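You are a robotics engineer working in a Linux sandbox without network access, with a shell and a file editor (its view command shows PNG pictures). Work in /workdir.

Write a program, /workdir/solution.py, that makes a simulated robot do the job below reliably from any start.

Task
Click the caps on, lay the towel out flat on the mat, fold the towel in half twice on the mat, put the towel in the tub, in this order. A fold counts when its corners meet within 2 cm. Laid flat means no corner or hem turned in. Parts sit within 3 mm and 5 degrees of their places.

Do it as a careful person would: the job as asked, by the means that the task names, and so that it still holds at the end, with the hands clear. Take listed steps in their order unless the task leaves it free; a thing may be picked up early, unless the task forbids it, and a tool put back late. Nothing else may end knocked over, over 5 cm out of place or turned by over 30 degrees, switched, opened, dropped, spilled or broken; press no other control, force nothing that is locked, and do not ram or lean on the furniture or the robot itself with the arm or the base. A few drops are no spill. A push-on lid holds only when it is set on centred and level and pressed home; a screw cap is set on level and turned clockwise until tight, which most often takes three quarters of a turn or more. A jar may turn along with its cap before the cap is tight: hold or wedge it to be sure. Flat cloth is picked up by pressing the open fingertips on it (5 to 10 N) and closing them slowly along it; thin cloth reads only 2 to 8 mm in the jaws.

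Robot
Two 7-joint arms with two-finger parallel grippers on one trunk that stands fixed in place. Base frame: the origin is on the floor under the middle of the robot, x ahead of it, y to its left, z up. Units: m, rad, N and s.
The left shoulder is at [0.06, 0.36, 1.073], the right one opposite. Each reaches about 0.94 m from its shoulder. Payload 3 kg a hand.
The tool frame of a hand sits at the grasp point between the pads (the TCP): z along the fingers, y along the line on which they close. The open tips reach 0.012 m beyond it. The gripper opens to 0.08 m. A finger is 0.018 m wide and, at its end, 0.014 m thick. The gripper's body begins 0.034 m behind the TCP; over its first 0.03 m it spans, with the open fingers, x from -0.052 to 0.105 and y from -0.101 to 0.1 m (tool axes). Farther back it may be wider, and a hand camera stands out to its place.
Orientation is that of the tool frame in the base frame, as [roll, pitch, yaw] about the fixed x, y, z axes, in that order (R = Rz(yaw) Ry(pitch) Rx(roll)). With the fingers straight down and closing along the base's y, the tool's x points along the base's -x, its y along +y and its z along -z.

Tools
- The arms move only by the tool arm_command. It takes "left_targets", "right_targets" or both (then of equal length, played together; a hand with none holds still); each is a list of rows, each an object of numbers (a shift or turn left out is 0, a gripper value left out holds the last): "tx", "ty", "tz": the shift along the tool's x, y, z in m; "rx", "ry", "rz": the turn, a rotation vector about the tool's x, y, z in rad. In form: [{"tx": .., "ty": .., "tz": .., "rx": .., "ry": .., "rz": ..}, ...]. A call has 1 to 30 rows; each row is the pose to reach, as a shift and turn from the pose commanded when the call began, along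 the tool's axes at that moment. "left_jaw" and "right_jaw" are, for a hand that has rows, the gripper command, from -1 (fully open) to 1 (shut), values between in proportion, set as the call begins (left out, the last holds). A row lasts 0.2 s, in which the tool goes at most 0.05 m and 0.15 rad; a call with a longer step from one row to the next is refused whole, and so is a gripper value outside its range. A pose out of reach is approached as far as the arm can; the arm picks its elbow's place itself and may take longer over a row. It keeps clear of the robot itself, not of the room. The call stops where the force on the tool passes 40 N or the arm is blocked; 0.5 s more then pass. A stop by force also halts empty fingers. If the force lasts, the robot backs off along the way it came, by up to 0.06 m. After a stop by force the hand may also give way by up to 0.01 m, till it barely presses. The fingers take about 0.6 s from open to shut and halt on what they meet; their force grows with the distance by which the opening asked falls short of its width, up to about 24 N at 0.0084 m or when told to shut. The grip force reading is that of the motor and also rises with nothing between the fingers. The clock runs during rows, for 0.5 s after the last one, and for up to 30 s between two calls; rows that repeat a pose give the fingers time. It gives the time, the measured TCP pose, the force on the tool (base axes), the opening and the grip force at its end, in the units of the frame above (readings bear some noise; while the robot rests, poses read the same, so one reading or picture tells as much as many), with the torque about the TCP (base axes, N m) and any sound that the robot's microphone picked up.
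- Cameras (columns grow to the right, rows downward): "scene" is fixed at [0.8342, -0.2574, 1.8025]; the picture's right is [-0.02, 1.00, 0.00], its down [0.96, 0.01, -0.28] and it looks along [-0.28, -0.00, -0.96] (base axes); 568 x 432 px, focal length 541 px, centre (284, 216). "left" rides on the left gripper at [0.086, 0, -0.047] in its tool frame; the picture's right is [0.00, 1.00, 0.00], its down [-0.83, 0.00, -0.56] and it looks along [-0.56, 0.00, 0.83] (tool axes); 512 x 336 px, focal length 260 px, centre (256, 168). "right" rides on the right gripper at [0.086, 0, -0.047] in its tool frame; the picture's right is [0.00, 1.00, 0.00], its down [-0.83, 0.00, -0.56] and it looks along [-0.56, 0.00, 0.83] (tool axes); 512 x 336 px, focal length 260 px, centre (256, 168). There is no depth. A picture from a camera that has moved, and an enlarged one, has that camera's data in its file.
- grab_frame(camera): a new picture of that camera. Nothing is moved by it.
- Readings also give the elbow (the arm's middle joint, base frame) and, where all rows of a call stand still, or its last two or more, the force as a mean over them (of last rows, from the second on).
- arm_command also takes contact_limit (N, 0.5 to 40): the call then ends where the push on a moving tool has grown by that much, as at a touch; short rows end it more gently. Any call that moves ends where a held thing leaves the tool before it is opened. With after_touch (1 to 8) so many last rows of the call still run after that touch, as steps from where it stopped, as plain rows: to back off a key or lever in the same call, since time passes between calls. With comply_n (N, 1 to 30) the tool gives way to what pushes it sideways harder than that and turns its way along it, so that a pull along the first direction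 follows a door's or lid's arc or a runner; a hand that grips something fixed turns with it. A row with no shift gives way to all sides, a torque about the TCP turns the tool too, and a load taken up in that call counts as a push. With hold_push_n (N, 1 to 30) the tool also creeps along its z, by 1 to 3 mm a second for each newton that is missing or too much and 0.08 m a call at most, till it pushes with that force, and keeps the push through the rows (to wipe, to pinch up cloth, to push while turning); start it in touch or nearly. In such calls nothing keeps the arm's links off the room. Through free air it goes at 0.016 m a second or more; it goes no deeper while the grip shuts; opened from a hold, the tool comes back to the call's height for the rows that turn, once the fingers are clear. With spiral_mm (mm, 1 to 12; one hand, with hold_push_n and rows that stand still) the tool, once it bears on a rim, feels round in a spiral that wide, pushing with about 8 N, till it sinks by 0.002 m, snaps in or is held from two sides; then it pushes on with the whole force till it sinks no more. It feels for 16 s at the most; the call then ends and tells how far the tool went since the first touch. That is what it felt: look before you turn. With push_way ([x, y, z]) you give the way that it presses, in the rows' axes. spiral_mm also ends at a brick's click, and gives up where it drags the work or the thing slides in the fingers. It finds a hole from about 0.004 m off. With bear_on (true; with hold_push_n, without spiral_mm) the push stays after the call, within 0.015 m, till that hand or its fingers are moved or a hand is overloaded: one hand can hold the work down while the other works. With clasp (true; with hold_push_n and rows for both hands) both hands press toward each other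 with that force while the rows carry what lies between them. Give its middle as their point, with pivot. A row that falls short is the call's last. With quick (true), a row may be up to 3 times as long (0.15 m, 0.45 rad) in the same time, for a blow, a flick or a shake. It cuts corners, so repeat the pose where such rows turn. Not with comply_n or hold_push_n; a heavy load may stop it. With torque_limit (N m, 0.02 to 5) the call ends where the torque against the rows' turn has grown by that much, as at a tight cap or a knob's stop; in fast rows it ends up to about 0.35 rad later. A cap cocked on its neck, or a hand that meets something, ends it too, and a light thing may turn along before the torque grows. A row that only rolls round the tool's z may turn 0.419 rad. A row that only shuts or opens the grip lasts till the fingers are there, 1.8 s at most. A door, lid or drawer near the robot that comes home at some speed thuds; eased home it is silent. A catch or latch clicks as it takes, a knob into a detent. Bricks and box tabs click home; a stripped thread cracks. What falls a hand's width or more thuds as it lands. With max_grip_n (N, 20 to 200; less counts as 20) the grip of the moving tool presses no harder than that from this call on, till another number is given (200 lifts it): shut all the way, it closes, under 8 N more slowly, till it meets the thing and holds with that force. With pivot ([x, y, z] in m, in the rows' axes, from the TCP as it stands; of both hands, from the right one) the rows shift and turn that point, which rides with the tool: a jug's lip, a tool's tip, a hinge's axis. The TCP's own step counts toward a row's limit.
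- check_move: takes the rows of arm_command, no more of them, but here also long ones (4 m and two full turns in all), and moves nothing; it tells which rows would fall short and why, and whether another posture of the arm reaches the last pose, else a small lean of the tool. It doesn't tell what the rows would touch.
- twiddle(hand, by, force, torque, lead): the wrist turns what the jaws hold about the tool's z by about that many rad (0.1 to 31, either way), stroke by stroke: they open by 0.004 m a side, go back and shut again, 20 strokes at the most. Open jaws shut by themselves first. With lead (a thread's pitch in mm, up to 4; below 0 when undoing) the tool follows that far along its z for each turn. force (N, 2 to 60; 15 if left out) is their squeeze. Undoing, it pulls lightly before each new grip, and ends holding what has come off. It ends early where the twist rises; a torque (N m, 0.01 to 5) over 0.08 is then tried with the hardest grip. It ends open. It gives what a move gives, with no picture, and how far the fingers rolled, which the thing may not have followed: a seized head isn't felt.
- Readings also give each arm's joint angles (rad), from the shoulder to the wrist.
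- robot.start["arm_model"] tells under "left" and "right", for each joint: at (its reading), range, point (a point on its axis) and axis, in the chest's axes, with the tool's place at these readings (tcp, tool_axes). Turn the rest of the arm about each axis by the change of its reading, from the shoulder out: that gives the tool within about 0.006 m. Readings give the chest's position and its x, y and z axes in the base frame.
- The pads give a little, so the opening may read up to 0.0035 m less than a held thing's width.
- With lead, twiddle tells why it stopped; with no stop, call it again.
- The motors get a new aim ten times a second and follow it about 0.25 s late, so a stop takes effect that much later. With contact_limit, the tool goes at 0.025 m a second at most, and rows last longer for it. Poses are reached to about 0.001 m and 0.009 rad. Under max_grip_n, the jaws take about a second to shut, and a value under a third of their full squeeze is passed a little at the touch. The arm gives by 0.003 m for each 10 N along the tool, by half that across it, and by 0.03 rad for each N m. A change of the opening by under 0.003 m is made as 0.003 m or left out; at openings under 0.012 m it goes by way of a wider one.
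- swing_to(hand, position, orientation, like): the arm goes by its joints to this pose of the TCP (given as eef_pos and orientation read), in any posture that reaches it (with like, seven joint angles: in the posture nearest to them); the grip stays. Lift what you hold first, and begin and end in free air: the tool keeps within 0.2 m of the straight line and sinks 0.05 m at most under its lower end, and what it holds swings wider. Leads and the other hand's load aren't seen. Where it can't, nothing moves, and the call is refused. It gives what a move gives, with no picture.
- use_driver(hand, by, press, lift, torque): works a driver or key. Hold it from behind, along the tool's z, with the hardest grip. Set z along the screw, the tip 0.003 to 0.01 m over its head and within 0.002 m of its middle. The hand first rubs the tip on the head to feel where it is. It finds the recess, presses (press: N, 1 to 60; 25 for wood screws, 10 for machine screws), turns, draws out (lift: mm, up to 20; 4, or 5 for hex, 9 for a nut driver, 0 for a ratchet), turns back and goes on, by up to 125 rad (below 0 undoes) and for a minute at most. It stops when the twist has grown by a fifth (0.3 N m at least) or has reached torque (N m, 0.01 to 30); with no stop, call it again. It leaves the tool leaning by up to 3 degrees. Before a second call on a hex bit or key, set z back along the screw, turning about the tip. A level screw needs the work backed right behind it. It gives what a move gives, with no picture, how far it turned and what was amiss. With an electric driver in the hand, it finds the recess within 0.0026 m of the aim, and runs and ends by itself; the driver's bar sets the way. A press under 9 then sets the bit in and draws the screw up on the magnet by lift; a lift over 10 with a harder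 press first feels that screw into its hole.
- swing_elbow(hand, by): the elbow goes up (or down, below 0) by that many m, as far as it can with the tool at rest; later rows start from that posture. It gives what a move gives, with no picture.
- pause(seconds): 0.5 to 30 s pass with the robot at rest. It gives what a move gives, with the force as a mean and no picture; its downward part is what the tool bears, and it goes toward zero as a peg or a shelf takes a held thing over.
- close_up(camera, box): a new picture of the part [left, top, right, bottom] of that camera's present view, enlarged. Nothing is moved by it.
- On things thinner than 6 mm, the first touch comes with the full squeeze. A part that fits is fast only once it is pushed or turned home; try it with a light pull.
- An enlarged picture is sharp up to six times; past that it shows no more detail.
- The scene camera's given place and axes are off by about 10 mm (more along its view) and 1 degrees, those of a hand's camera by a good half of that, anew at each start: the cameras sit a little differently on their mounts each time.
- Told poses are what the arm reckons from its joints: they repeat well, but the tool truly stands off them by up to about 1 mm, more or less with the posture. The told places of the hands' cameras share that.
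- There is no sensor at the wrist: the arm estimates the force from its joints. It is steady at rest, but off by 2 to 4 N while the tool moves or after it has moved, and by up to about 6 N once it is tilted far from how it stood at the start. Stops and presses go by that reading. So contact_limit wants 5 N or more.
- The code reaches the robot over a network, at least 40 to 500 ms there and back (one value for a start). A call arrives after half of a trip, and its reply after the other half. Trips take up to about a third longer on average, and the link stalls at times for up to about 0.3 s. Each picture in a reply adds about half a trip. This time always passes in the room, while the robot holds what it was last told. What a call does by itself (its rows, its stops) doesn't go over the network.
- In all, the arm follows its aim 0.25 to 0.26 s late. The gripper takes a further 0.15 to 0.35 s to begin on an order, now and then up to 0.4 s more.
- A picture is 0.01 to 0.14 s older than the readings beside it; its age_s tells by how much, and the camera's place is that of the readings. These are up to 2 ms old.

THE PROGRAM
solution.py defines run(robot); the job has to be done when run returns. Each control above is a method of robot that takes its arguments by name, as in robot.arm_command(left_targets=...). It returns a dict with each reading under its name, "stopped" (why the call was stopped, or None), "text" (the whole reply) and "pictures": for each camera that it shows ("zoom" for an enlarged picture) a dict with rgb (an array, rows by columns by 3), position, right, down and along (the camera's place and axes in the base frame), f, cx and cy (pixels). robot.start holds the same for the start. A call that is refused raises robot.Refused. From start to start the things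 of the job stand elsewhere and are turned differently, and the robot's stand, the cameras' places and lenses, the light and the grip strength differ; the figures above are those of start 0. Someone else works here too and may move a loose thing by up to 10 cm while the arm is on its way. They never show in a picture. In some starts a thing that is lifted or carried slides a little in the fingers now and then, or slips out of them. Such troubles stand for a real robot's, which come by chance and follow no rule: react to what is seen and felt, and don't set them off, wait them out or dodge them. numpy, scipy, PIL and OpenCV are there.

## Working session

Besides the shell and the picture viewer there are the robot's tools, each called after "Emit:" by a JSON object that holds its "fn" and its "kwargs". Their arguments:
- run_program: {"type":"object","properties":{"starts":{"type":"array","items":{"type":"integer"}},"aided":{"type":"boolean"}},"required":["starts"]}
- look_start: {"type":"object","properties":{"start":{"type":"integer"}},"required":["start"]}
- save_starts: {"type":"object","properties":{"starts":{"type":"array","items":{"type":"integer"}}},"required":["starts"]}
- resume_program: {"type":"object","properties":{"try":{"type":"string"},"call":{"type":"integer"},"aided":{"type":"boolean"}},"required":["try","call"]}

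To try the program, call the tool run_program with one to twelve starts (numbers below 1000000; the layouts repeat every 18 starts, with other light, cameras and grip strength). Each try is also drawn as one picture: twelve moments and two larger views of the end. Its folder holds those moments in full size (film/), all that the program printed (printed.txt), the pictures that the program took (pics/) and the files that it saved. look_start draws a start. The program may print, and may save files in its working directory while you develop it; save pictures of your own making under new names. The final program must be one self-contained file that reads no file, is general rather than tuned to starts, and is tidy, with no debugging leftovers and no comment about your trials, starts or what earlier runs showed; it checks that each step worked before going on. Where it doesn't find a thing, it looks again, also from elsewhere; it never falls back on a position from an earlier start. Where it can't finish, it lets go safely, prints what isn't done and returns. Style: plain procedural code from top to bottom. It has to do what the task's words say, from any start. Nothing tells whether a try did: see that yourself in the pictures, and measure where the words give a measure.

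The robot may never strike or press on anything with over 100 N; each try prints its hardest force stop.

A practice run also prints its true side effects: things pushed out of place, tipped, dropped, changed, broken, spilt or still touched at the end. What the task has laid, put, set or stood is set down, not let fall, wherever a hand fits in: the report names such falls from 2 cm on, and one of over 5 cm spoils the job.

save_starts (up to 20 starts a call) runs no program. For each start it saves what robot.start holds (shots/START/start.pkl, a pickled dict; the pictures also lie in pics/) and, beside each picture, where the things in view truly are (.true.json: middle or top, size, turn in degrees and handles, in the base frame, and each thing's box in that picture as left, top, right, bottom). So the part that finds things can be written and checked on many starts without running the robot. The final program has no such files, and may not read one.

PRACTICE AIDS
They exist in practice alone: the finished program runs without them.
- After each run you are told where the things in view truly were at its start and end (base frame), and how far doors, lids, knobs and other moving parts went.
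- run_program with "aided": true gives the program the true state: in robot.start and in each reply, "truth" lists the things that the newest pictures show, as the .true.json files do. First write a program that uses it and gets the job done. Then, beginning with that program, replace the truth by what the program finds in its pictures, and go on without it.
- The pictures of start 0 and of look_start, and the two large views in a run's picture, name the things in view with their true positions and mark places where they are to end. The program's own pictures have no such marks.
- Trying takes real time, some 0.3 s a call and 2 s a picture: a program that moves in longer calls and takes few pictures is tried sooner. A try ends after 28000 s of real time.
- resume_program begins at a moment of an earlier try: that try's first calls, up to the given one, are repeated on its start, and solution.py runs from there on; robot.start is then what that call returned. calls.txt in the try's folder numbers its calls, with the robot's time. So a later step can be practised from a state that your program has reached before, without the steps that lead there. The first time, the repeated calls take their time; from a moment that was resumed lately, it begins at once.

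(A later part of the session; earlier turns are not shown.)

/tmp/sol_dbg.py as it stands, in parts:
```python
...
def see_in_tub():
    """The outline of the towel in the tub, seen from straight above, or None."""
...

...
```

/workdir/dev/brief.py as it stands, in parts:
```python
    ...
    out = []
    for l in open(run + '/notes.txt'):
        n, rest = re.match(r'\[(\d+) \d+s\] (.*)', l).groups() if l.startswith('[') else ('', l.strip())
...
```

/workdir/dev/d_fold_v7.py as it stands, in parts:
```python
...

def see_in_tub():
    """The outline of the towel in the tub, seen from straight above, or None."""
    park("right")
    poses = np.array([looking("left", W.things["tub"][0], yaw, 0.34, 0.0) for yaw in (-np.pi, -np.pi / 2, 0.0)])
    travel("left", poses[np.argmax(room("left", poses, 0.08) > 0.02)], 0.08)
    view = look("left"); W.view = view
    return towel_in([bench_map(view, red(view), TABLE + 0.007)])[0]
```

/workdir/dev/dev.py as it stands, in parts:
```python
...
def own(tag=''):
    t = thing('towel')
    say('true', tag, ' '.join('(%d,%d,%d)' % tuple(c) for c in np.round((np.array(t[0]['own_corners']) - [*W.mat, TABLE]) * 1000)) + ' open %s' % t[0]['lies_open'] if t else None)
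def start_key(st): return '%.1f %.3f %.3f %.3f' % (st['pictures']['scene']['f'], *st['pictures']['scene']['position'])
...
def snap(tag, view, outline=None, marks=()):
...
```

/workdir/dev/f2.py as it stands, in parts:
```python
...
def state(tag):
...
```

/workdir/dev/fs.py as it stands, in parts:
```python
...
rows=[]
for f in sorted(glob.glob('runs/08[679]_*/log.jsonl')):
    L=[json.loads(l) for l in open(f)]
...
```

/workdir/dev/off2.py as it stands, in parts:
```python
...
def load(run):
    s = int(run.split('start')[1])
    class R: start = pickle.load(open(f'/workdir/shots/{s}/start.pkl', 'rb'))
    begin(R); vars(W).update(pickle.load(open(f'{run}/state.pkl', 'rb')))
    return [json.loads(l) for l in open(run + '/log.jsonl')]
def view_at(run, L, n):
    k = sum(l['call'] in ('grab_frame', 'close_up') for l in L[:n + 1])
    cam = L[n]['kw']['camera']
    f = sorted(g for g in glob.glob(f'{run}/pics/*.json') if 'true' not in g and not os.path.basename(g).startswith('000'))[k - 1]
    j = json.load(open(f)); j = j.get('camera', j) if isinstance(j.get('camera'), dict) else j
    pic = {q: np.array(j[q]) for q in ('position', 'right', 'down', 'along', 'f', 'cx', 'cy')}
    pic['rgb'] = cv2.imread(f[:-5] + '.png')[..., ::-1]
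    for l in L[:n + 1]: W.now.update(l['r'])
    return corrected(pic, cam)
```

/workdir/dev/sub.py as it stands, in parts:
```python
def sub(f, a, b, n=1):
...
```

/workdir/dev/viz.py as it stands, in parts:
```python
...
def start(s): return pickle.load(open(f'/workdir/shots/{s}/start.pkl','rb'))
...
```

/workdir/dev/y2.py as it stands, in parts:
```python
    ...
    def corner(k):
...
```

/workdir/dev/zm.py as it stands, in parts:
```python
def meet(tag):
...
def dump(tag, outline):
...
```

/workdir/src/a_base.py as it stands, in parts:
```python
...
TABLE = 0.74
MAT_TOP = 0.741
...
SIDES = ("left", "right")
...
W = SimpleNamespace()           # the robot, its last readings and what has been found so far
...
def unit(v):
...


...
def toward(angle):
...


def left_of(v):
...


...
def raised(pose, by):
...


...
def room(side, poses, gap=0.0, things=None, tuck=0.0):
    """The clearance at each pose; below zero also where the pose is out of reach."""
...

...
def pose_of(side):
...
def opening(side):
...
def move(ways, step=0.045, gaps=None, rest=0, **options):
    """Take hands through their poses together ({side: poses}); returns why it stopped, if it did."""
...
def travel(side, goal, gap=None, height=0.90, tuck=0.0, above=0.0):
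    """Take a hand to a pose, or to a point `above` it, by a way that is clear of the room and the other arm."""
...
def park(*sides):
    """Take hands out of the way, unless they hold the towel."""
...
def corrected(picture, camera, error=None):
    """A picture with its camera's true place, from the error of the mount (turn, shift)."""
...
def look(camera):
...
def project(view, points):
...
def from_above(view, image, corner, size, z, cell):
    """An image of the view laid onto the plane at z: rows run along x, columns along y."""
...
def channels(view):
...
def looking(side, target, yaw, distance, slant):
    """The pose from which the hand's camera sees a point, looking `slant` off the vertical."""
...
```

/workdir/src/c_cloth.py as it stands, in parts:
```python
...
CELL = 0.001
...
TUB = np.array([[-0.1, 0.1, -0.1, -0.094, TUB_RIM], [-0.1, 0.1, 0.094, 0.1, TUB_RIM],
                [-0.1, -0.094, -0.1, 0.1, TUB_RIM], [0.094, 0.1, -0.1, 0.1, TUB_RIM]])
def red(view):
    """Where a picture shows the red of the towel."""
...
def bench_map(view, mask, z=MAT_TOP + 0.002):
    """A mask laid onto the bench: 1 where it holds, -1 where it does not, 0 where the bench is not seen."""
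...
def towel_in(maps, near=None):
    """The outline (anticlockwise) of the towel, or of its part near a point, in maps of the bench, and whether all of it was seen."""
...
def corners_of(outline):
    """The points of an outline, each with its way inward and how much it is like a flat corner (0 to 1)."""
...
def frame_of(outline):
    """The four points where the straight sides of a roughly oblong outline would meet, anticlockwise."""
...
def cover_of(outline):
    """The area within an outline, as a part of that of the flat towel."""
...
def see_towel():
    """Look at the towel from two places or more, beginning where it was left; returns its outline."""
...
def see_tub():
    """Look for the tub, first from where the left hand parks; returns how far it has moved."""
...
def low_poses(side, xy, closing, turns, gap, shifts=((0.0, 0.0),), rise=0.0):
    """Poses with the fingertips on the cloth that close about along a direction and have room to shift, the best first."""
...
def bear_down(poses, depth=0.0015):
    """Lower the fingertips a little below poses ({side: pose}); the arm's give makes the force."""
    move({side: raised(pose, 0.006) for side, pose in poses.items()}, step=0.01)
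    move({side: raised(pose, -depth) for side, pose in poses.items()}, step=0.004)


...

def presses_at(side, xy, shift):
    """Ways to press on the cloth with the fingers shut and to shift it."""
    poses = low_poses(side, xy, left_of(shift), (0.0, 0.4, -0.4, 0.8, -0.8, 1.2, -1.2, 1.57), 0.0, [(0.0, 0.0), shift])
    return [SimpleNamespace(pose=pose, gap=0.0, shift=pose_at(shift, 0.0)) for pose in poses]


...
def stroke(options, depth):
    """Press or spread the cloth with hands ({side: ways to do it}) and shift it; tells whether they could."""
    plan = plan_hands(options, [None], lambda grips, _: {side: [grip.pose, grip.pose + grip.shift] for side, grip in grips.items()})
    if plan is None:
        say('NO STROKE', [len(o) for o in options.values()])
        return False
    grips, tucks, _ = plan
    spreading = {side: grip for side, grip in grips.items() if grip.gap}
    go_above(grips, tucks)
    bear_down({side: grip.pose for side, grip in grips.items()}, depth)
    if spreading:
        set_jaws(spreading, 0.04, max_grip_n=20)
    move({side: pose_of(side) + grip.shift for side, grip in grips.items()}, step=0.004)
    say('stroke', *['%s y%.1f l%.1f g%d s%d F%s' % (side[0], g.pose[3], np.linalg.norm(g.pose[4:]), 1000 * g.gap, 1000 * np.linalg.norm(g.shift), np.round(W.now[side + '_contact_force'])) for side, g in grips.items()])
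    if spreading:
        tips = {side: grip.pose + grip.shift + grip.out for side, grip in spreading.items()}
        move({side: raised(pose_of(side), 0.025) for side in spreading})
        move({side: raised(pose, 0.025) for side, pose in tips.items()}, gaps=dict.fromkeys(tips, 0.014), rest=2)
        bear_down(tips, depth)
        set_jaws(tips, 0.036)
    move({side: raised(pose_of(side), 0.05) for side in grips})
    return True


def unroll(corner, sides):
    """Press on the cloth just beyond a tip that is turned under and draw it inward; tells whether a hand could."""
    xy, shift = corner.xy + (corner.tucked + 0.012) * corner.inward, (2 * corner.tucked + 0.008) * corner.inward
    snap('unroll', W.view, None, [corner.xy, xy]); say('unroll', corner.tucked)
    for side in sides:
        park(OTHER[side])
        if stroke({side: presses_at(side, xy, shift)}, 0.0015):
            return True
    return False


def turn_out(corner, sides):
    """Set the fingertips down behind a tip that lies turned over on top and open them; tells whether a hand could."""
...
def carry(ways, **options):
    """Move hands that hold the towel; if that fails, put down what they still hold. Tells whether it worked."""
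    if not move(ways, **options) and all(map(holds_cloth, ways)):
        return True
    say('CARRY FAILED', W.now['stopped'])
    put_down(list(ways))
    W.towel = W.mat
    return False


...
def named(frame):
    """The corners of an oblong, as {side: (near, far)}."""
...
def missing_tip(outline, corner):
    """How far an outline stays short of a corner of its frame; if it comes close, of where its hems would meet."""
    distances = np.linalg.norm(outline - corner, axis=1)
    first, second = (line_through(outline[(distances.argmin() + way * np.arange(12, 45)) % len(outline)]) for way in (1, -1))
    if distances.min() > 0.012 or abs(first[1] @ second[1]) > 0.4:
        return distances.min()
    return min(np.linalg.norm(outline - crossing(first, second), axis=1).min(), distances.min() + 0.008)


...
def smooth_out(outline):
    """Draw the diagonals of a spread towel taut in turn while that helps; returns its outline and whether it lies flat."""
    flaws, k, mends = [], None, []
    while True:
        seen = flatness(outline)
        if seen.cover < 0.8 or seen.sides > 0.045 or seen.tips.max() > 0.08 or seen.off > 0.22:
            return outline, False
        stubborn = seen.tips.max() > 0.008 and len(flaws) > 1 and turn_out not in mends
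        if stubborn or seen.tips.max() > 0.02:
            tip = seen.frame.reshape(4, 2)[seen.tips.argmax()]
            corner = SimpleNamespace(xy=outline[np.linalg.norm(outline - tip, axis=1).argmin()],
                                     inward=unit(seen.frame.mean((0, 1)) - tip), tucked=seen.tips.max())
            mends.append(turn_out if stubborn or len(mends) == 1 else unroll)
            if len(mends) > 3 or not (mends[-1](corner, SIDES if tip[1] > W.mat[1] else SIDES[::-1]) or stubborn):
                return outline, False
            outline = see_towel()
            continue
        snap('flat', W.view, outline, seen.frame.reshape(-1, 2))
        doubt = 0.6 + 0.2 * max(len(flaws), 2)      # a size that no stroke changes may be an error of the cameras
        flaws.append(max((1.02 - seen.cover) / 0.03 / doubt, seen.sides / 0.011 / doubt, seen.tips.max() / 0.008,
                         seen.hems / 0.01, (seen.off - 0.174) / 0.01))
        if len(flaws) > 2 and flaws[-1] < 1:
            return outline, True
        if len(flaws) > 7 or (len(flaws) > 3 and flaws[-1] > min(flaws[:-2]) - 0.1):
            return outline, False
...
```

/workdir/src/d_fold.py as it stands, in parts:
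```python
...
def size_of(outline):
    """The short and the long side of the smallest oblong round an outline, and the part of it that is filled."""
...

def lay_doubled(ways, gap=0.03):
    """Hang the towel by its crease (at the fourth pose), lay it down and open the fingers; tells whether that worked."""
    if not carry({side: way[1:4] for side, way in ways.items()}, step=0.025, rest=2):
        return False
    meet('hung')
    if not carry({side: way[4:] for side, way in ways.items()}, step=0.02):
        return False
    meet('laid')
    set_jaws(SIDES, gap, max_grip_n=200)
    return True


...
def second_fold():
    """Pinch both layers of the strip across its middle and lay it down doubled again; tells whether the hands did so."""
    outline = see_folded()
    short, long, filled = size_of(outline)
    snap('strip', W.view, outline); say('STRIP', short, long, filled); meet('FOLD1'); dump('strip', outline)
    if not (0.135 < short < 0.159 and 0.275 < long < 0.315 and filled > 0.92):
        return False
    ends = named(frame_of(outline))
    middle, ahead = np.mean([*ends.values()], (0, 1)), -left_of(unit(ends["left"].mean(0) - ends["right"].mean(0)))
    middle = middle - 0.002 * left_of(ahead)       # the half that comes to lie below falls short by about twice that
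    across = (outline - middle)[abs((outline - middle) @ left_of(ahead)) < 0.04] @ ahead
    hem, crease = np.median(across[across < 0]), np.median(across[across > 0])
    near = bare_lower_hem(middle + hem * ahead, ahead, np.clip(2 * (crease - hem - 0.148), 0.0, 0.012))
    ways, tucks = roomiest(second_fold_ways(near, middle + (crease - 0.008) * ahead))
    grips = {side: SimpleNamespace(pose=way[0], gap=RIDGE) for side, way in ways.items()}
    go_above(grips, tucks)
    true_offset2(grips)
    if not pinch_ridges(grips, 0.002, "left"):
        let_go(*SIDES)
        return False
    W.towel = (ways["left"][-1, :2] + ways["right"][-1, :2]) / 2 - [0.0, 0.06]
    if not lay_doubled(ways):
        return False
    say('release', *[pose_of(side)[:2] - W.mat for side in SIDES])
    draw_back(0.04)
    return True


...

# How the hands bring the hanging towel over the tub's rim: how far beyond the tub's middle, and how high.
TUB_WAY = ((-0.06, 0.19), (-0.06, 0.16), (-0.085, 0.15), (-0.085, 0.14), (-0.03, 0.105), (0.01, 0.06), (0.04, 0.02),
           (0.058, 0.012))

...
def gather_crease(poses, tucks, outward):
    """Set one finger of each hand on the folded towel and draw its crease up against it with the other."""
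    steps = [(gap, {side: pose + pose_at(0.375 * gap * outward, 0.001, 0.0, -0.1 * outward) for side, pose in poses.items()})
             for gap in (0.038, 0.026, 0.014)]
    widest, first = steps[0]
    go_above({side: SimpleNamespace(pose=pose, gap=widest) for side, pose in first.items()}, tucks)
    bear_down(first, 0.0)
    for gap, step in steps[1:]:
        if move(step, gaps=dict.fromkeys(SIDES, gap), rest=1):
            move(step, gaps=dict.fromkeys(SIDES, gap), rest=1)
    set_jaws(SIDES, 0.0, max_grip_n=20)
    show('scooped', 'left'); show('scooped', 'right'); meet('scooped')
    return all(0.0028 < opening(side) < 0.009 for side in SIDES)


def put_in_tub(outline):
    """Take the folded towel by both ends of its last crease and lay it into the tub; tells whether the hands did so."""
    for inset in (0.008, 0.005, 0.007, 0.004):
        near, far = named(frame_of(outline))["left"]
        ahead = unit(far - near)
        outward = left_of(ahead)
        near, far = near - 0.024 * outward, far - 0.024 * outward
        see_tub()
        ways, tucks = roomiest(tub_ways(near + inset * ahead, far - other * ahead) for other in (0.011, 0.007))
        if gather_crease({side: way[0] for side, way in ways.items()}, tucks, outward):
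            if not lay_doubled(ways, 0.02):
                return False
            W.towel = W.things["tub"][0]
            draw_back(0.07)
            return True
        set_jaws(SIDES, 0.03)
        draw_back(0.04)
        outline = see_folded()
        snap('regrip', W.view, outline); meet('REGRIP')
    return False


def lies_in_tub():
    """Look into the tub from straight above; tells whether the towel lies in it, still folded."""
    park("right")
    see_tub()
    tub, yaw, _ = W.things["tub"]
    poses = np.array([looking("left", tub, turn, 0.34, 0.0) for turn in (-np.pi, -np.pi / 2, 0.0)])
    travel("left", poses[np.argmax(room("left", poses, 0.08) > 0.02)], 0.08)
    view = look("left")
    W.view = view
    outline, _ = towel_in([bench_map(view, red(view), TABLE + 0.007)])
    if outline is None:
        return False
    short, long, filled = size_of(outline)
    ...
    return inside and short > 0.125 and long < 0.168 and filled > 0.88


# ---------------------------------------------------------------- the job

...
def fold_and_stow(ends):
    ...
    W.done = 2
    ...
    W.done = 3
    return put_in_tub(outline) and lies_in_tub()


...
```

View /workdir/pics/m.png

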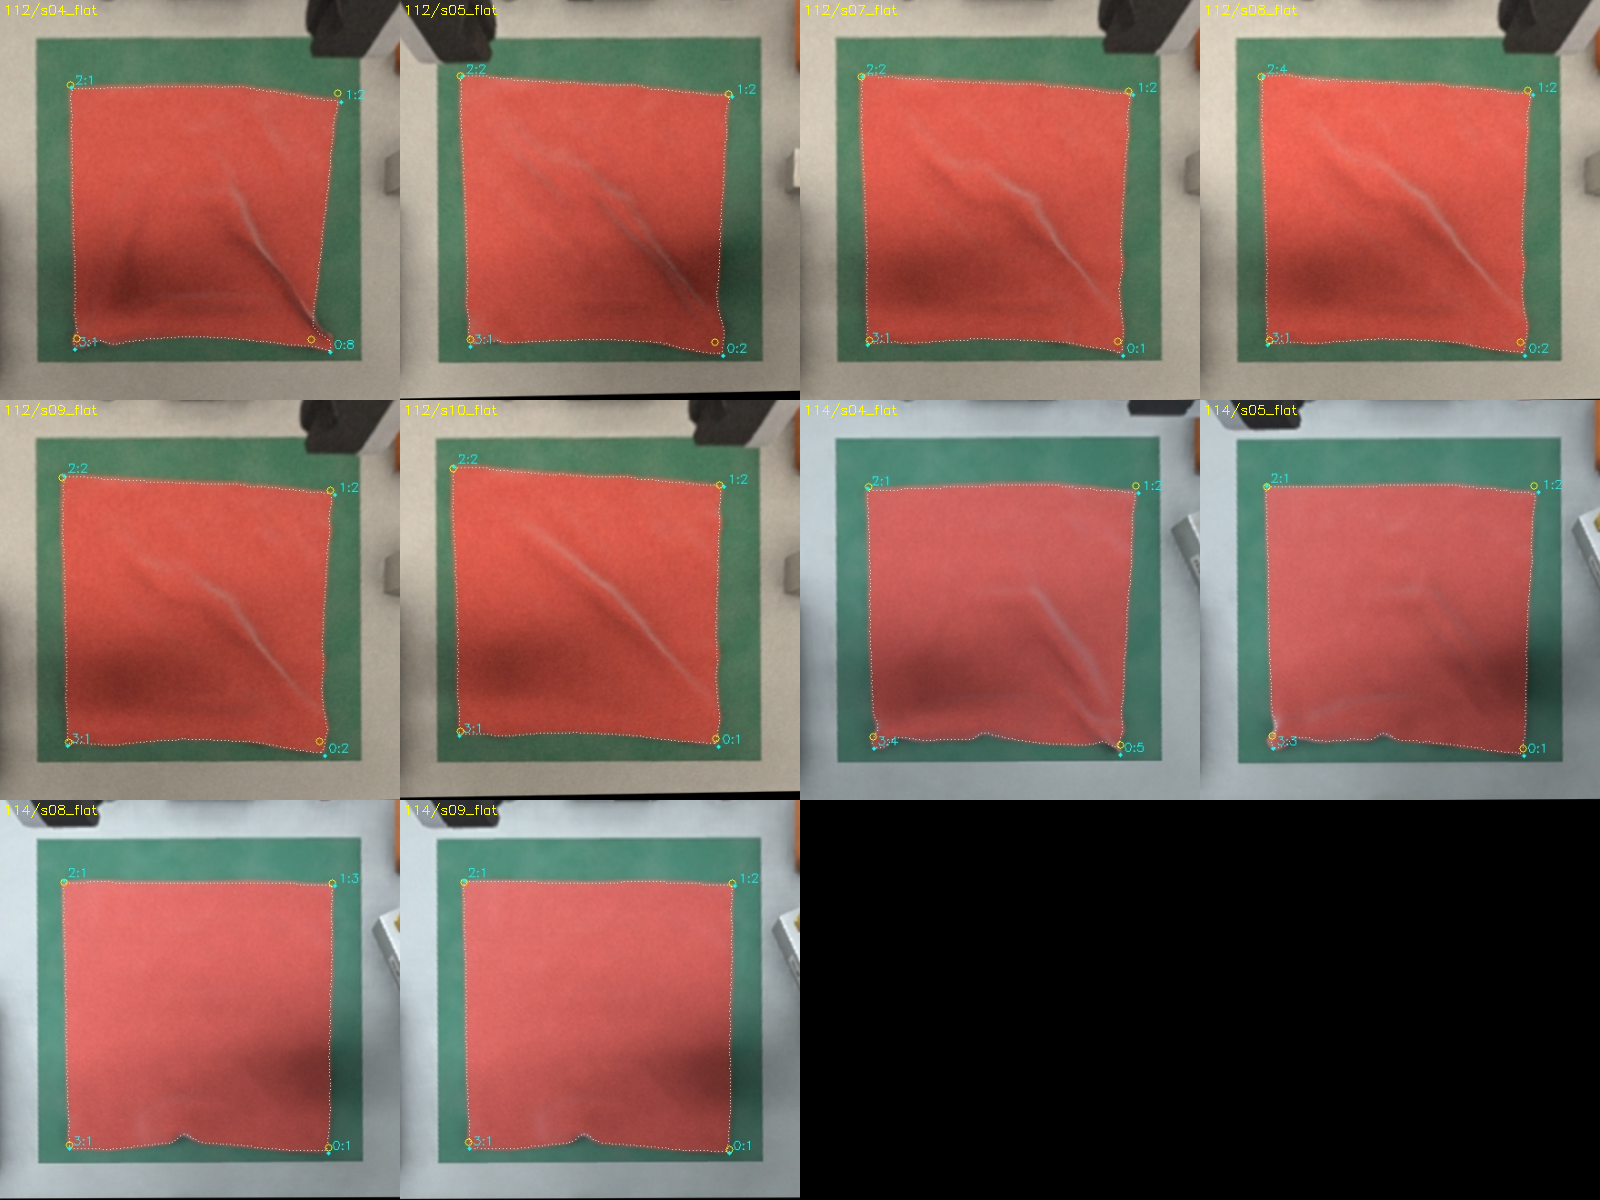

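```bash
cd /workdir && cat dev/off2.py dev/sub.py; cat > dev/t40.py <<'E'
import glob,json,re,pickle,sys
src=''.join(open(f).read() for f in sorted(glob.glob('src/[a-d]_*.py'))); exec(src)
def say(*a): pass
rows=[]
for d in sorted(glob.glob('runs/08[679]_*')):
    try: st=pickle.load(open(d+'/state.pkl','rb'))
    except Exception: continue
    vars(W).update(st)
    L=[json.loads(l) for l in open(d+'/log.jsonl')]
    pics=sorted(glob.glob(d+'/pics/*_right.json'))
    byp={tuple(np.round(json.load(open(p))['position'],3)):p for p in pics if 'position' in json.load(open(p))}
    grabs=[e['n'] for e in L if e['call']=='grab_frame' and e['kw']['camera']=='right']
    pics=[p for p in pics if not p.endswith('000_right.json')]
    if len(pics)!=len(grabs): print(d,len(pics),len(grabs)); continue
    for m in re.finditer(r'\[(\d+) \d+s\] SEEN ([\d.]+) \[.*?\] \[(.*?)\]',open(d+'/notes.txt').read()):
        n=int(m[1])
        if float(m[2])<0.8 or n not in grabs: continue
        p=pics[grabs.index(n)]; j=json.load(open(p)); j={k:np.array(v) if isinstance(v,list) else v for k,v in j.items()}
        j['rgb']=cv2.imread(p[:-4]+'png')[...,::-1]
        v=corrected(j,'right')
        plane=np.sign(from_above(v,np.float32(red(v)*2.0-1),W.mat+[-0.3,-0.3],(0.62,0.86),MAT_TOP+0.002,CELL))
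        o,_=towel_in([plane])
        T=[t for t in L[n]['r'].get('truth',[]) if t['name']=='towel']
        if not T or abs(cover_of(o)-float(m[2]))>0.03: continue
        C=np.array(T[0]['own_corners']); ends=named(frame_of(o)); cs=corners_of(o)
        for c in np.stack([ends[s] for s in SIDES]).reshape(4,2):
            k=np.linalg.norm(C[:,:2]-c,axis=1).argmin()
            ang=min([s.angle for s in cs if np.linalg.norm(s.xy-c)<0.045],default=3)
            rows.append((d[5:],n,1000*missing_tip(o,c),ang,-1000*cv2.pointPolygonTest(np.float32(o),tuple(c),True),1000*cv2.pointPolygonTest(np.float32(o),tuple(C[k,:2]),True),1000*(C[k,2]-MAT_TOP)))
print(len(rows))
for r in rows:
    if r[2]>7 or r[3]>1.9 or r[5]>4: print('%s %d tip%.0f ang%.2f short%.0f inside%.0f z%.0f'%r)
E
python3 dev/t40.py 2>&1 | tail -90
```

```text
import sys, os, json, glob, pickle
exec(open('/workdir/solution.py').read())
def load(run):
    s = int(run.split('start')[1])
    class R: start = pickle.load(open(f'/workdir/shots/{s}/start.pkl', 'rb'))
    begin(R); vars(W).update(pickle.load(open(f'{run}/state.pkl', 'rb')))
    return [json.loads(l) for l in open(run + '/log.jsonl')]
def view_at(run, L, n):
    k = sum(l['call'] in ('grab_frame', 'close_up') for l in L[:n + 1])
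    cam = L[n]['kw']['camera']
    f = sorted(g for g in glob.glob(f'{run}/pics/*.json') if 'true' not in g and not os.path.basename(g).startswith('000'))[k - 1]
    j = json.load(open(f)); j = j.get('camera', j) if isinstance(j.get('camera'), dict) else j
    pic = {q: np.array(j[q]) for q in ('position', 'right', 'down', 'along', 'f', 'cx', 'cy')}
    pic['rgb'] = cv2.imread(f[:-5] + '.png')[..., ::-1]
    for l in L[:n + 1]: W.now.update(l['r'])
    return corrected(pic, cam)
def sub(f, a, b, n=1):
    s=open(f).read(); assert s.count(a)>=1, (f,a); assert n==0 or s.count(a)==n, (f,a,s.count(a)); open(f,'w').write(s.replace(a,b))
A,B,C,D='src/a_base.py','src/b_caps.py','src/c_cloth.py','src/d_fold.py'
428
086_start3 250 tip13 ang1.83 short13 inside-2 z1
086_start8 95 tip12 ang1.70 short12 inside-4 z1
086_start9 304 tip18 ang2.10 short18 inside6 z11
089_start110 169 tip13 ang2.46 short13 inside-2 z0
089_start110 276 tip13 ang1.67 short13 inside0 z1
089_start110 303 tip4 ang2.02 short6 inside-3 z1
089_start111 176 tip0 ang1.62 short-1 inside8 z1
089_start111 176 tip18 ang2.14 short18 inside-0 z1
089_start111 200 tip8 ang1.88 short1 inside8 z1
089_start111 200 tip16 ang2.19 short16 inside-3 z1
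089_start111 227 tip32 ang2.18 short32 inside29 z1
089_start111 227 tip8 ang1.96 short0 inside-3 z0
089_start111 242 tip33 ang1.95 short33 inside31 z1
089_start111 291 tip15 ang2.22 short15 inside7 z1
089_start111 319 tip7 ang2.03 short11 inside3 z1
089_start111 319 tip1 ang1.54 short4 inside8 z1
089_start111 343 tip17 ang2.34 short17 inside8 z1
089_start111 358 tip14 ang2.37 short14 inside9 z1
089_start111 386 tip13 ang2.23 short13 inside8 z1
089_start111 410 tip15 ang2.40 short15 inside9 z1
089_start112 156 tip8 ang1.00 short-8 inside-1 z8
089_start112 181 tip9 ang1.67 short-7 inside-3 z2
089_start112 208 tip9 ang1.72 short-9 inside-4 z2
089_start112 251 tip10 ang1.72 short-5 inside-4 z2
089_start112 278 tip11 ang1.74 short-6 inside-5 z2
089_start114 516 tip4 ang2.02 short11 inside3 z12
089_start115 258 tip14 ang1.86 short14 inside3 z1
089_start115 258 tip19 ang2.19 short19 inside9 z1
089_start115 282 tip18 ang1.67 short18 inside7 z22
089_start115 282 tip8 ang2.20 short0 inside3 z1
089_start115 282 tip13 ang1.93 short13 inside-3 z1
089_start115 306 tip7 ang1.80 short7 inside3 z18
089_start115 306 tip5 ang2.02 short1 inside-3 z1
089_start115 340 tip13 ang1.99 short6 inside4 z1
089_start115 340 tip17 ang2.28 short17 inside14 z1
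089_start115 367 tip16 ang2.29 short16 inside15 z1
089_start115 391 tip20 ang2.31 short20 inside-1 z1
089_start115 404 tip16 ang2.20 short16 inside11 z1
089_start115 428 tip14 ang2.23 short14 inside11 z1
089_start123 263 tip11 ang1.64 short11 inside-3 z3
089_start123 291 tip3 ang1.55 short-0 inside11 z25
```

```bash
cd /workdir && cp src/c_cloth.py dev/c_cloth_v14.py && cp src/d_fold.py dev/d_fold_v10.py && python3 - <<'E'
exec(open('dev/sub.py').read())
sub(C,'''    move({side: raised(pose, -depth) for side, pose in poses.items()}, step=0.004)
''','''    for less in (0.0, 0.0004, 0.0008):
        if not move({side: raised(pose, less - depth) for side, pose in poses.items()}, step=0.004):
            break


def slide_to(aims, depth):
    """Draw fingertips that bear on the cloth to aims ({side: pose}); after a stop by force they bear down again."""
    ways = {side: np.r_[aim[:2], pose_of(side)[2], aim[3:]] for side, aim in aims.items()}
    for less in (0.0, 0.0003, 0.0006, 0.0009):
        if not move(ways, step=0.004):
            break
        lows = {side: raised(aim, less - depth) for side, aim in aims.items()}
        ways = {side: [np.r_[pose_of(side)[:2], low[2:]], low] for side, low in lows.items()}
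''')
sub(C,'''    move({side: pose_of(side) + grip.shift for side, grip in grips.items()}, step=0.004)
''','''    slide_to({side: grip.pose + grip.shift for side, grip in grips.items()}, depth)
''')
sub(C,'''def presses_at(side, xy, shift):
    """Ways to press on the cloth with the fingers shut and to shift it."""
    poses = low_poses(side, xy, left_of(shift), (0.0, 0.4, -0.4, 0.8, -0.8, 1.2, -1.2, 1.57), 0.0, [(0.0, 0.0), shift])
''','''def presses_at(side, xy, shift, rise=0.0):
    """Ways to press on the cloth with the fingers shut and to shift it."""
    poses = low_poses(side, xy, left_of(shift), (0.0, 0.4, -0.4, 0.8, -0.8, 1.2, -1.2, 1.57), 0.0, [(0.0, 0.0), shift], rise)
''')
sub(C,'''def unroll(corner, sides):
    """Press on the cloth just beyond a tip that is turned under and draw it inward; tells whether a hand could."""
    xy, shift = corner.xy + (corner.tucked + 0.012) * corner.inward, (2 * corner.tucked + 0.008) * corner.inward
''','''def unroll(corner, sides, beyond):
    """Press on the cloth over a tip that is turned under, or `beyond` it, and draw it inward; tells whether a hand could."""
    xy, shift = corner.xy + (max(corner.tucked, 0.014) + beyond) * corner.inward, (2 * corner.tucked + 0.012) * corner.inward
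''')
sub(C,'''    if not move(ways, **options) and all(map(holds_cloth, ways)):
        return True
''','''    start = {side: pose_of(side) for side in ways}
    for _ in range(3):          # fingertips that still bear on the bench may stop the call at once
        stopped = move(ways, **options)
        if not stopped or any(np.linalg.norm(pose_of(side)[:3] - start[side][:3]) > 0.012 for side in ways):
            break
    if not stopped and all(map(holds_cloth, ways)):
        return True
''')
sub(C,'''    """How far an outline stays short of a corner of its frame; if it comes close, of where its hems would meet."""
    distances = np.linalg.norm(outline - corner, axis=1)
''','''    """How much is missing of the tip that an outline should have near a corner of its frame."""
    distances = np.linalg.norm(outline - corner, axis=1)
    if distances.min() < 0.025 and any(tip.angle < 1.94 and np.linalg.norm(tip.xy - corner) < 0.045 for tip in corners_of(outline)):
        return 0.0
''')
sub(C,'''    flaws, k, mends = [], None, []
''','''    flaws, k, mends = [], None, 0
''')
sub(C,'''seen.sides > 0.045 or''','''seen.sides > (0.065 if mends else 0.045) or''')
sub(C,'''        stubborn = seen.tips.max() > 0.008 and len(flaws) > 1 and turn_out not in mends
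        if stubborn or seen.tips.max() > 0.02:
''','''        if seen.tips.max() > (0.008 if len(flaws) > 1 else 0.012):
''')
sub(C,'''            mends.append(turn_out if stubborn or len(mends) == 1 else unroll)
            if len(mends) > 3 or not (mends[-1](corner, SIDES if tip[1] > W.mat[1] else SIDES[::-1]) or stubborn):
                return outline, False
            outline = see_towel()
''','''            sides = SIDES if tip[1] > W.mat[1] else SIDES[::-1]
            if mends > 4 or not (turn_out(corner, sides) if mends == 3 else unroll(corner, sides, 0.012 * (1 - mends % 2))):
                return outline, False
            outline, flaws, k, mends = see_towel(), [np.inf] * min(len(flaws), 2), None, mends + 1
''')
sub(D,'''def lay_doubled(ways, gap=0.03):
    """Hang the towel by its crease (at the fourth pose), lay it down and open the fingers; tells whether that worked."""
    if not carry({side: way[1:4] for side, way in ways.items()}, step=0.025, rest=2):
        return False
    meet('hung')
    if not carry({side: way[4:] for side, way in ways.items()}, step=0.02):
''','''def lay_doubled(ways, hung=4, gap=0.03):
    """Hang the towel by its crease (with the first poses), lay it down and open the fingers; tells whether that worked."""
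    if not carry({side: way[1:hung] for side, way in ways.items()}, step=0.025, rest=2):
        return False
    meet('hung')
    if not carry({side: way[hung:] for side, way in ways.items()}, step=0.02):
''')
sub(D,"middle = middle - 0.002 * left_of(ahead)","middle = middle - 0.005 * left_of(ahead)")
sub(D,'''TUB_WAY = ((-0.06, 0.19), (-0.06, 0.16), (-0.085, 0.15), (-0.085, 0.14), (-0.03, 0.105), (0.01, 0.06), (0.04, 0.02),
           (0.058, 0.012))''','''TUB_WAY = ((-0.045, 0.19), (-0.045, 0.148), (-0.085, 0.146), (-0.04, 0.127), (-0.005, 0.095), (0.03, 0.05), (0.05, 0.022),
           (0.06, 0.012))''')
sub(D,"return all(0.0028 < opening(side) < 0.009 for side in SIDES)","return 0.0028 < opening(\"left\") < 0.009 and 0.0028 < opening(\"right\") < 0.015")
sub(D,"if not lay_doubled(ways, 0.02):","if not lay_doubled(ways, 6, 0.02):")
E
grep -n "def hems_in" -A14 src/d_fold.py | head -3; python3 - <<'E'
import pickle,glob,cv2,numpy as np,sys
sys.path.insert(0,'/workdir')
src=''.join(open(f).read() for f in sorted(glob.glob('/workdir/src/[a-d]_*.py'))); exec(src)
T=[]
for s in (108,109,110,113,118,120,123,124):
    d=f'/workdir/runs/089_start{s}'; vars(W).update(pickle.load(open(d+'/state.pkl','rb')))
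    o,C,v=pickle.load(open(glob.glob(d+'/TUB*.pkl')[0],'rb'))
    c=W.mat+[-0.2,0.225]
    im=from_above(v,v.rgb,c,(0.2,0.2),TABLE+0.009,0.0005)[::-1,::-1].copy()
    for k,p in enumerate(C):
        q=((p[:2]-c)/0.0005)[::-1]; cv2.circle(im,(int(399-q[0]),int(399-q[1])),2,(0,255,255),-1)
    T.append(im[...,::-1]); print(s,v.eye-[*W.things['tub'][0],0])
cv2.imwrite('/workdir/pics/m.png',np.vstack([np.hstack(T[:4]),np.hstack(T[4:])]))
E
```

```text
142:def hems_in(view, xy, ahead):
143-    """Where the lower hem lies, along a line through a point, and how far it sticks out from under the upper one."""
144-    along, found = np.arange(-0.025, 0.04, 0.00025), []
108 [-6.77571189e-03  4.26406086e-04  1.07859681e+00]
109 [0.00504232 0.0034997  1.07802642]
110 [0.00147336 0.00161985 1.08295767]
113 [-0.00171541 -0.00214935  1.07714271]
118 [-0.00307629  0.00380778  1.07026488]
120 [-3.29009704e-03  7.70877912e-04  1.08387833e+00]
123 [-0.00333613  0.0028398   1.08321705]
124 [ 3.17801532e-04 -2.20183965e-03  1.08160945e+00]
```

View /workdir/pics/m.png

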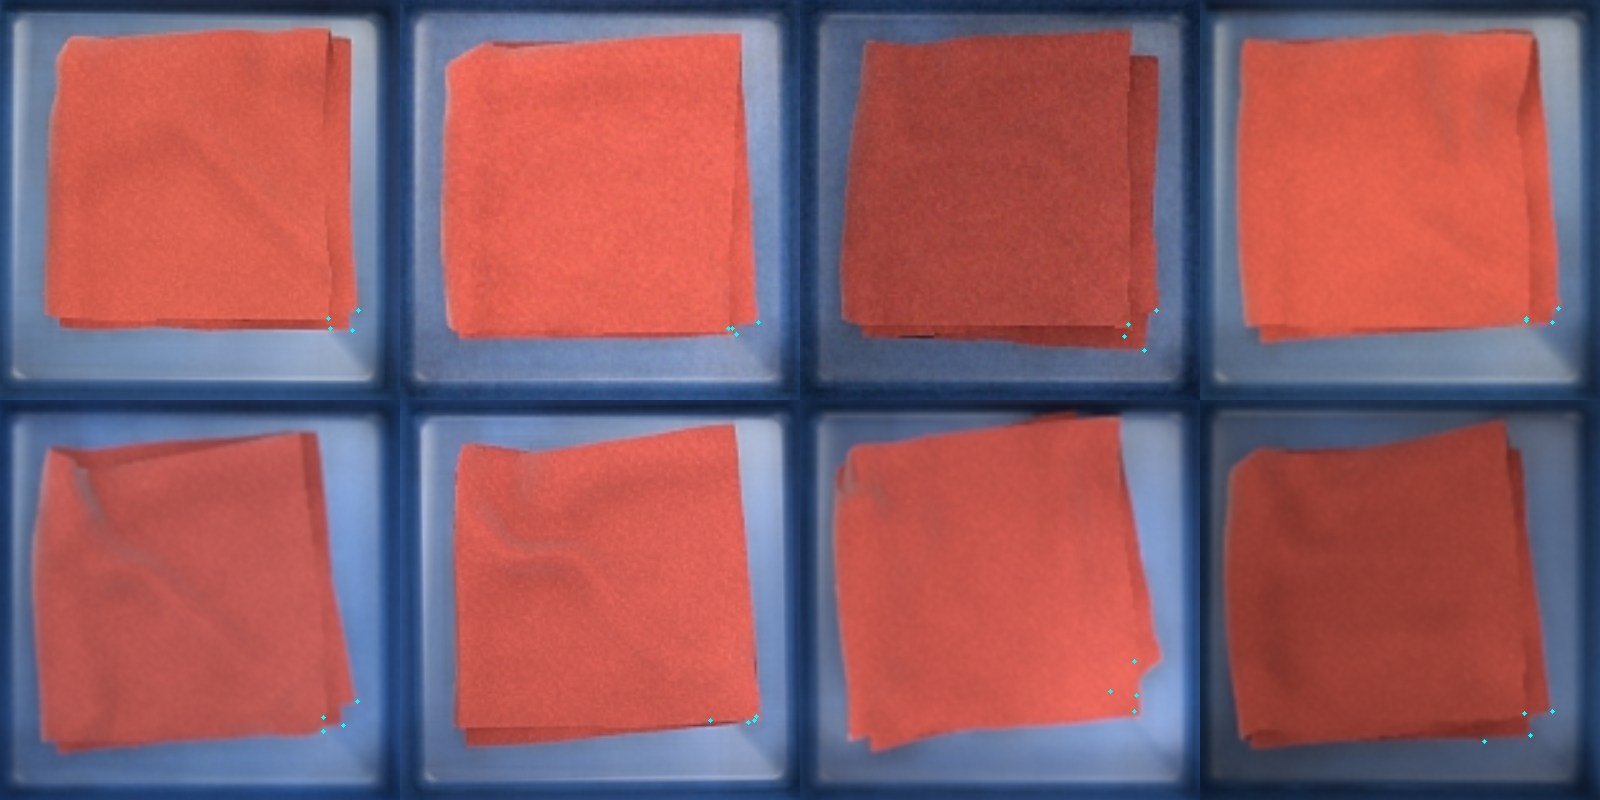

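```bash
cd /workdir && python3 - <<'E'
exec(open('dev/sub.py').read())
s=open(D).read()
a=s.index('def lies_in_tub():'); b=s.index('# ---------------------------------------------------------------- the job')
new='''def see_in_tub():
    """Look into the tub from straight above; returns the outline of the towel if it lies in there, still folded."""
    park("right")
    see_tub()
    tub, yaw, _ = W.things["tub"]
    poses = np.array([looking("left", tub, turn, 0.34, 0.0) for turn in (-np.pi, -np.pi / 2, 0.0)])
    travel("left", poses[np.argmax(room("left", poses, 0.08) > 0.02)], 0.08)
    W.view = look("left")
    outline, _ = towel_in([bench_map(W.view, red(W.view), IN_TUB)])
    if outline is None:
        return None
    short, long, filled = size_of(outline)
    inside = abs((outline - tub) @ np.array([toward(yaw), toward(yaw + np.pi / 2)]).T).max() < 0.105
    snap('tub', W.view, outline); say('TUB', short, long, filled, inside); meet('TUB'); dump('TUB', outline)
    return outline if inside and short > 0.125 and long < 0.175 and filled > 0.86 else None


def top_shortfall(view, near, far):
    """How far the top layer ends short of a side of the folded towel, at some places along it: a step in brightness tells."""
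    inward, reach, found = left_of(unit(far - near)), np.arange(-0.012, 0.045, 0.0005), []
    for part in np.linspace(0.15, 0.55, 5):
        places = near + np.linspace(part - 0.04, part + 0.04, 12)[:, None, None] * (far - near) + np.outer(reach, inward)
        pixels = np.float32(project(view, np.concatenate([places, np.full_like(places[..., :1], IN_TUB)], -1)))
        is_red, light = (cv2.remap(np.float32(image), pixels, None, cv2.INTER_LINEAR).mean(0) for image in (red(view), channels(view)[0]))
        light = np.log(light[np.argmax(is_red > 0.9):] + 1)
        steps = light[14:68] - light[8:62] if len(light) >= 68 else np.zeros(1)
        found.append(0.0005 * (steps.argmax() + 12) if steps.max() > 0.03 else 0.0)
    say('shortfall', np.array(found) * 1000)
    return np.median(found)


def even_out():
    """Slide the top layer of the towel in the tub back to the others' edge; tells whether the towel lies there folded."""
    for attempt in range(3):
        outline = see_in_tub()
        if outline is None:
            return False
        near, far = named(frame_of(outline))["right"]
        short, inward = top_shortfall(W.view, near, far), left_of(unit(far - near))
        xy = near + 0.4 * (far - near) + (short + 0.04) * inward
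        if short < 0.008 or attempt == 2 or not stroke({"left": presses_at("left", xy, (0.002 - short) * inward, 0.006)}, 0.0015):
            return True


'''
open(D,'w').write(s[:a]+new+s[b:])
sub(D,"return put_in_tub(outline) and lies_in_tub()","return put_in_tub(outline) and even_out()")
sub(D,"# How the hands bring the hanging towel","IN_TUB = TABLE + 0.008          # height of the folded towel in the tub\n# How the hands bring the hanging towel")
E
cat > dev/t41.py <<'E'
import pickle,glob
src=''.join(open(f).read() for f in sorted(glob.glob('/workdir/src/[a-d]_*.py'))); exec(src)
say=lambda *a: print('   ',*a)
import sys
for f in sorted(glob.glob(f'runs/{sys.argv[1]}_*/TUB*.pkl')):
    vars(W).update(pickle.load(open(f.rsplit('/',1)[0]+'/state.pkl','rb')))
    o,C,v=pickle.load(open(f,'rb'))
    if v.camera!='left': continue
    print(f, None if C is None else np.round(1000*(C[C[:,2].argmax(),1]-C[:,1].min())), top_shortfall(v,*named(frame_of(o))['right']))
E
python3 dev/t41.py 08[069]
```

```text
    shortfall [ 6.  10.   7.   0.   8.5]
runs/080_start1/TUB12.pkl 4.0 0.007
    shortfall [ 0.   0.   0.  25.5  0. ]
runs/080_start10/TUB12.pkl 0.0 0.0
    shortfall [6. 0. 0. 0. 0.]
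runs/080_start17/TUB11.pkl 9.0 0.0
    shortfall [6.5 7.  7.  0.  7. ]
runs/080_start2/TUB14.pkl 8.0 0.007
    shortfall [0. 0. 0. 0. 0.]
runs/080_start4/TUB11.pkl 0.0 0.0
    shortfall [9.  9.  7.5 6.  0. ]
runs/080_start5/TUB12.pkl 15.0 0.0075
    shortfall [15.  13.  11.5 10.   9. ]
runs/086_start11/TUB12.pkl 17.0 0.0115
    shortfall [12.  12.  12.5  0.   0. ]
runs/089_start108/TUB12.pkl 15.0 0.012
    shortfall [13.  12.5 10.5  9.   7. ]
runs/089_start109/TUB12.pkl 15.0 0.0105
    shortfall [12.  13.5 12.  11.5 13.5]
runs/089_start110/TUB18.pkl 14.0 0.012
    shortfall [13.5 13.5 12.5 12.  13.5]
runs/089_start113/TUB13.pkl 16.0 0.0135
    shortfall [14.   0.   9.5  0.   7.5]
runs/089_start118/TUB11.pkl 0.0 0.0075
    shortfall [0. 0. 0. 0. 0.]
runs/089_start120/TUB12.pkl 1.0 0.0
    shortfall [0.  0.  8.  7.  6.5]
runs/089_start123/TUB18.pkl 1.0 0.006500000000000001
    shortfall [11.   9.5 10.5  0.   7. ]
runs/089_start124/TUB11.pkl 14.0 0.0095
```

```bash
cd /workdir; wc -l src/*.py; cat dev/mk.sh; cat dev/w4.py; cat dev/w5.py; cat dev/zm.py
```

```text
  520 src/a_base.py
  267 src/b_caps.py
  790 src/c_cloth.py
  360 src/d_fold.py
 1937 total
#!/bin/bash
cd /workdir; rm -rf dev/lock*; cat src/[a-y]_*.py dev/dev.py "$@" > solution.py; python3 -m py_compile solution.py; date
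python3 dev/names.py solution.py
def job():
    do_the_towel(); say('DONE'); clear_hands(); meet('END')
def shake_out():
    raise Unfinished('no second round')
def params(v):
    W.v = v; W.deadline = 1e9; W.cap = 540; W.backs = [(0.028,), (0.028, 0.0), (0.028,), ()][v % 4]
def run(robot):
    quick_begin(robot); true_things(); params(0)
    guarded(job)
def run(robot):
    begin(Log(robot)); W.cap = 900
    def job():
        find_mat(); keep(); say('calibrated')
        cap_the_ports(); say('CAPS', W.snaps)
        W.done, W.deadline = 1, W.now["t"] + PATIENCE
        do_the_towel(); say('DONE'); clear_hands(); meet('END')
    guarded(job)
def meet(tag):
    if not thing('towel'): return say(tag, 'unseen')
    C = true_corners()
    say(tag, 'MAX%d' % max(1000 * np.linalg.norm(a - b) for a, b in itertools.combinations(C, 2)), ' '.join('%d,%d,%d' % tuple(c) for c in np.round((C - [*W.mat, TABLE]) * 1000)))
def hem_dump(v):
    NPIC[0] += 1; cv2.imwrite('s%02d_hem.jpg' % NPIC[0], v.rgb[..., ::-1]); pickle.dump(v, open('hem%d.pkl' % NPIC[0], 'wb'))
def dump(tag, outline):
    pickle.dump((outline, true_corners() if thing('towel') else None, W.view), open('%s%d.pkl' % (tag, NPIC[0]), 'wb'))
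def shot(tag, cams=('left', 'right')):
    NPIC[0] += 1
    cv2.imwrite('s%02d_%s.jpg' % (NPIC[0], tag), np.hstack([look(c).rgb[..., ::-1] for c in cams]))
def true_offset(side, grip):
    if not thing('towel'): return
    C = true_corners()[:, :2]; C = C[np.argsort(C[:, 1] * INWARD[side])[:2]]; C = C[np.argsort(C[:, 0])]
    say('offset', side[0], '%.1f' % (1000 * (grip.pose[:2] - C.mean(0)) @ unit(C[1] - C[0])), 'len %.1f' % (1000 * np.linalg.norm(C[1] - C[0])))
def true_offset2(grips):
    if not thing('towel'): return
    C = true_corners()[:, :2]; C = C[np.argsort(C[:, 1])]; a, b = C[:2].mean(0), C[2:].mean(0)
    say('offset2', *['%.1f' % (1000 * (g.pose[:2] - (a + b) / 2) @ unit(b - a)) for g in grips.values()])
```

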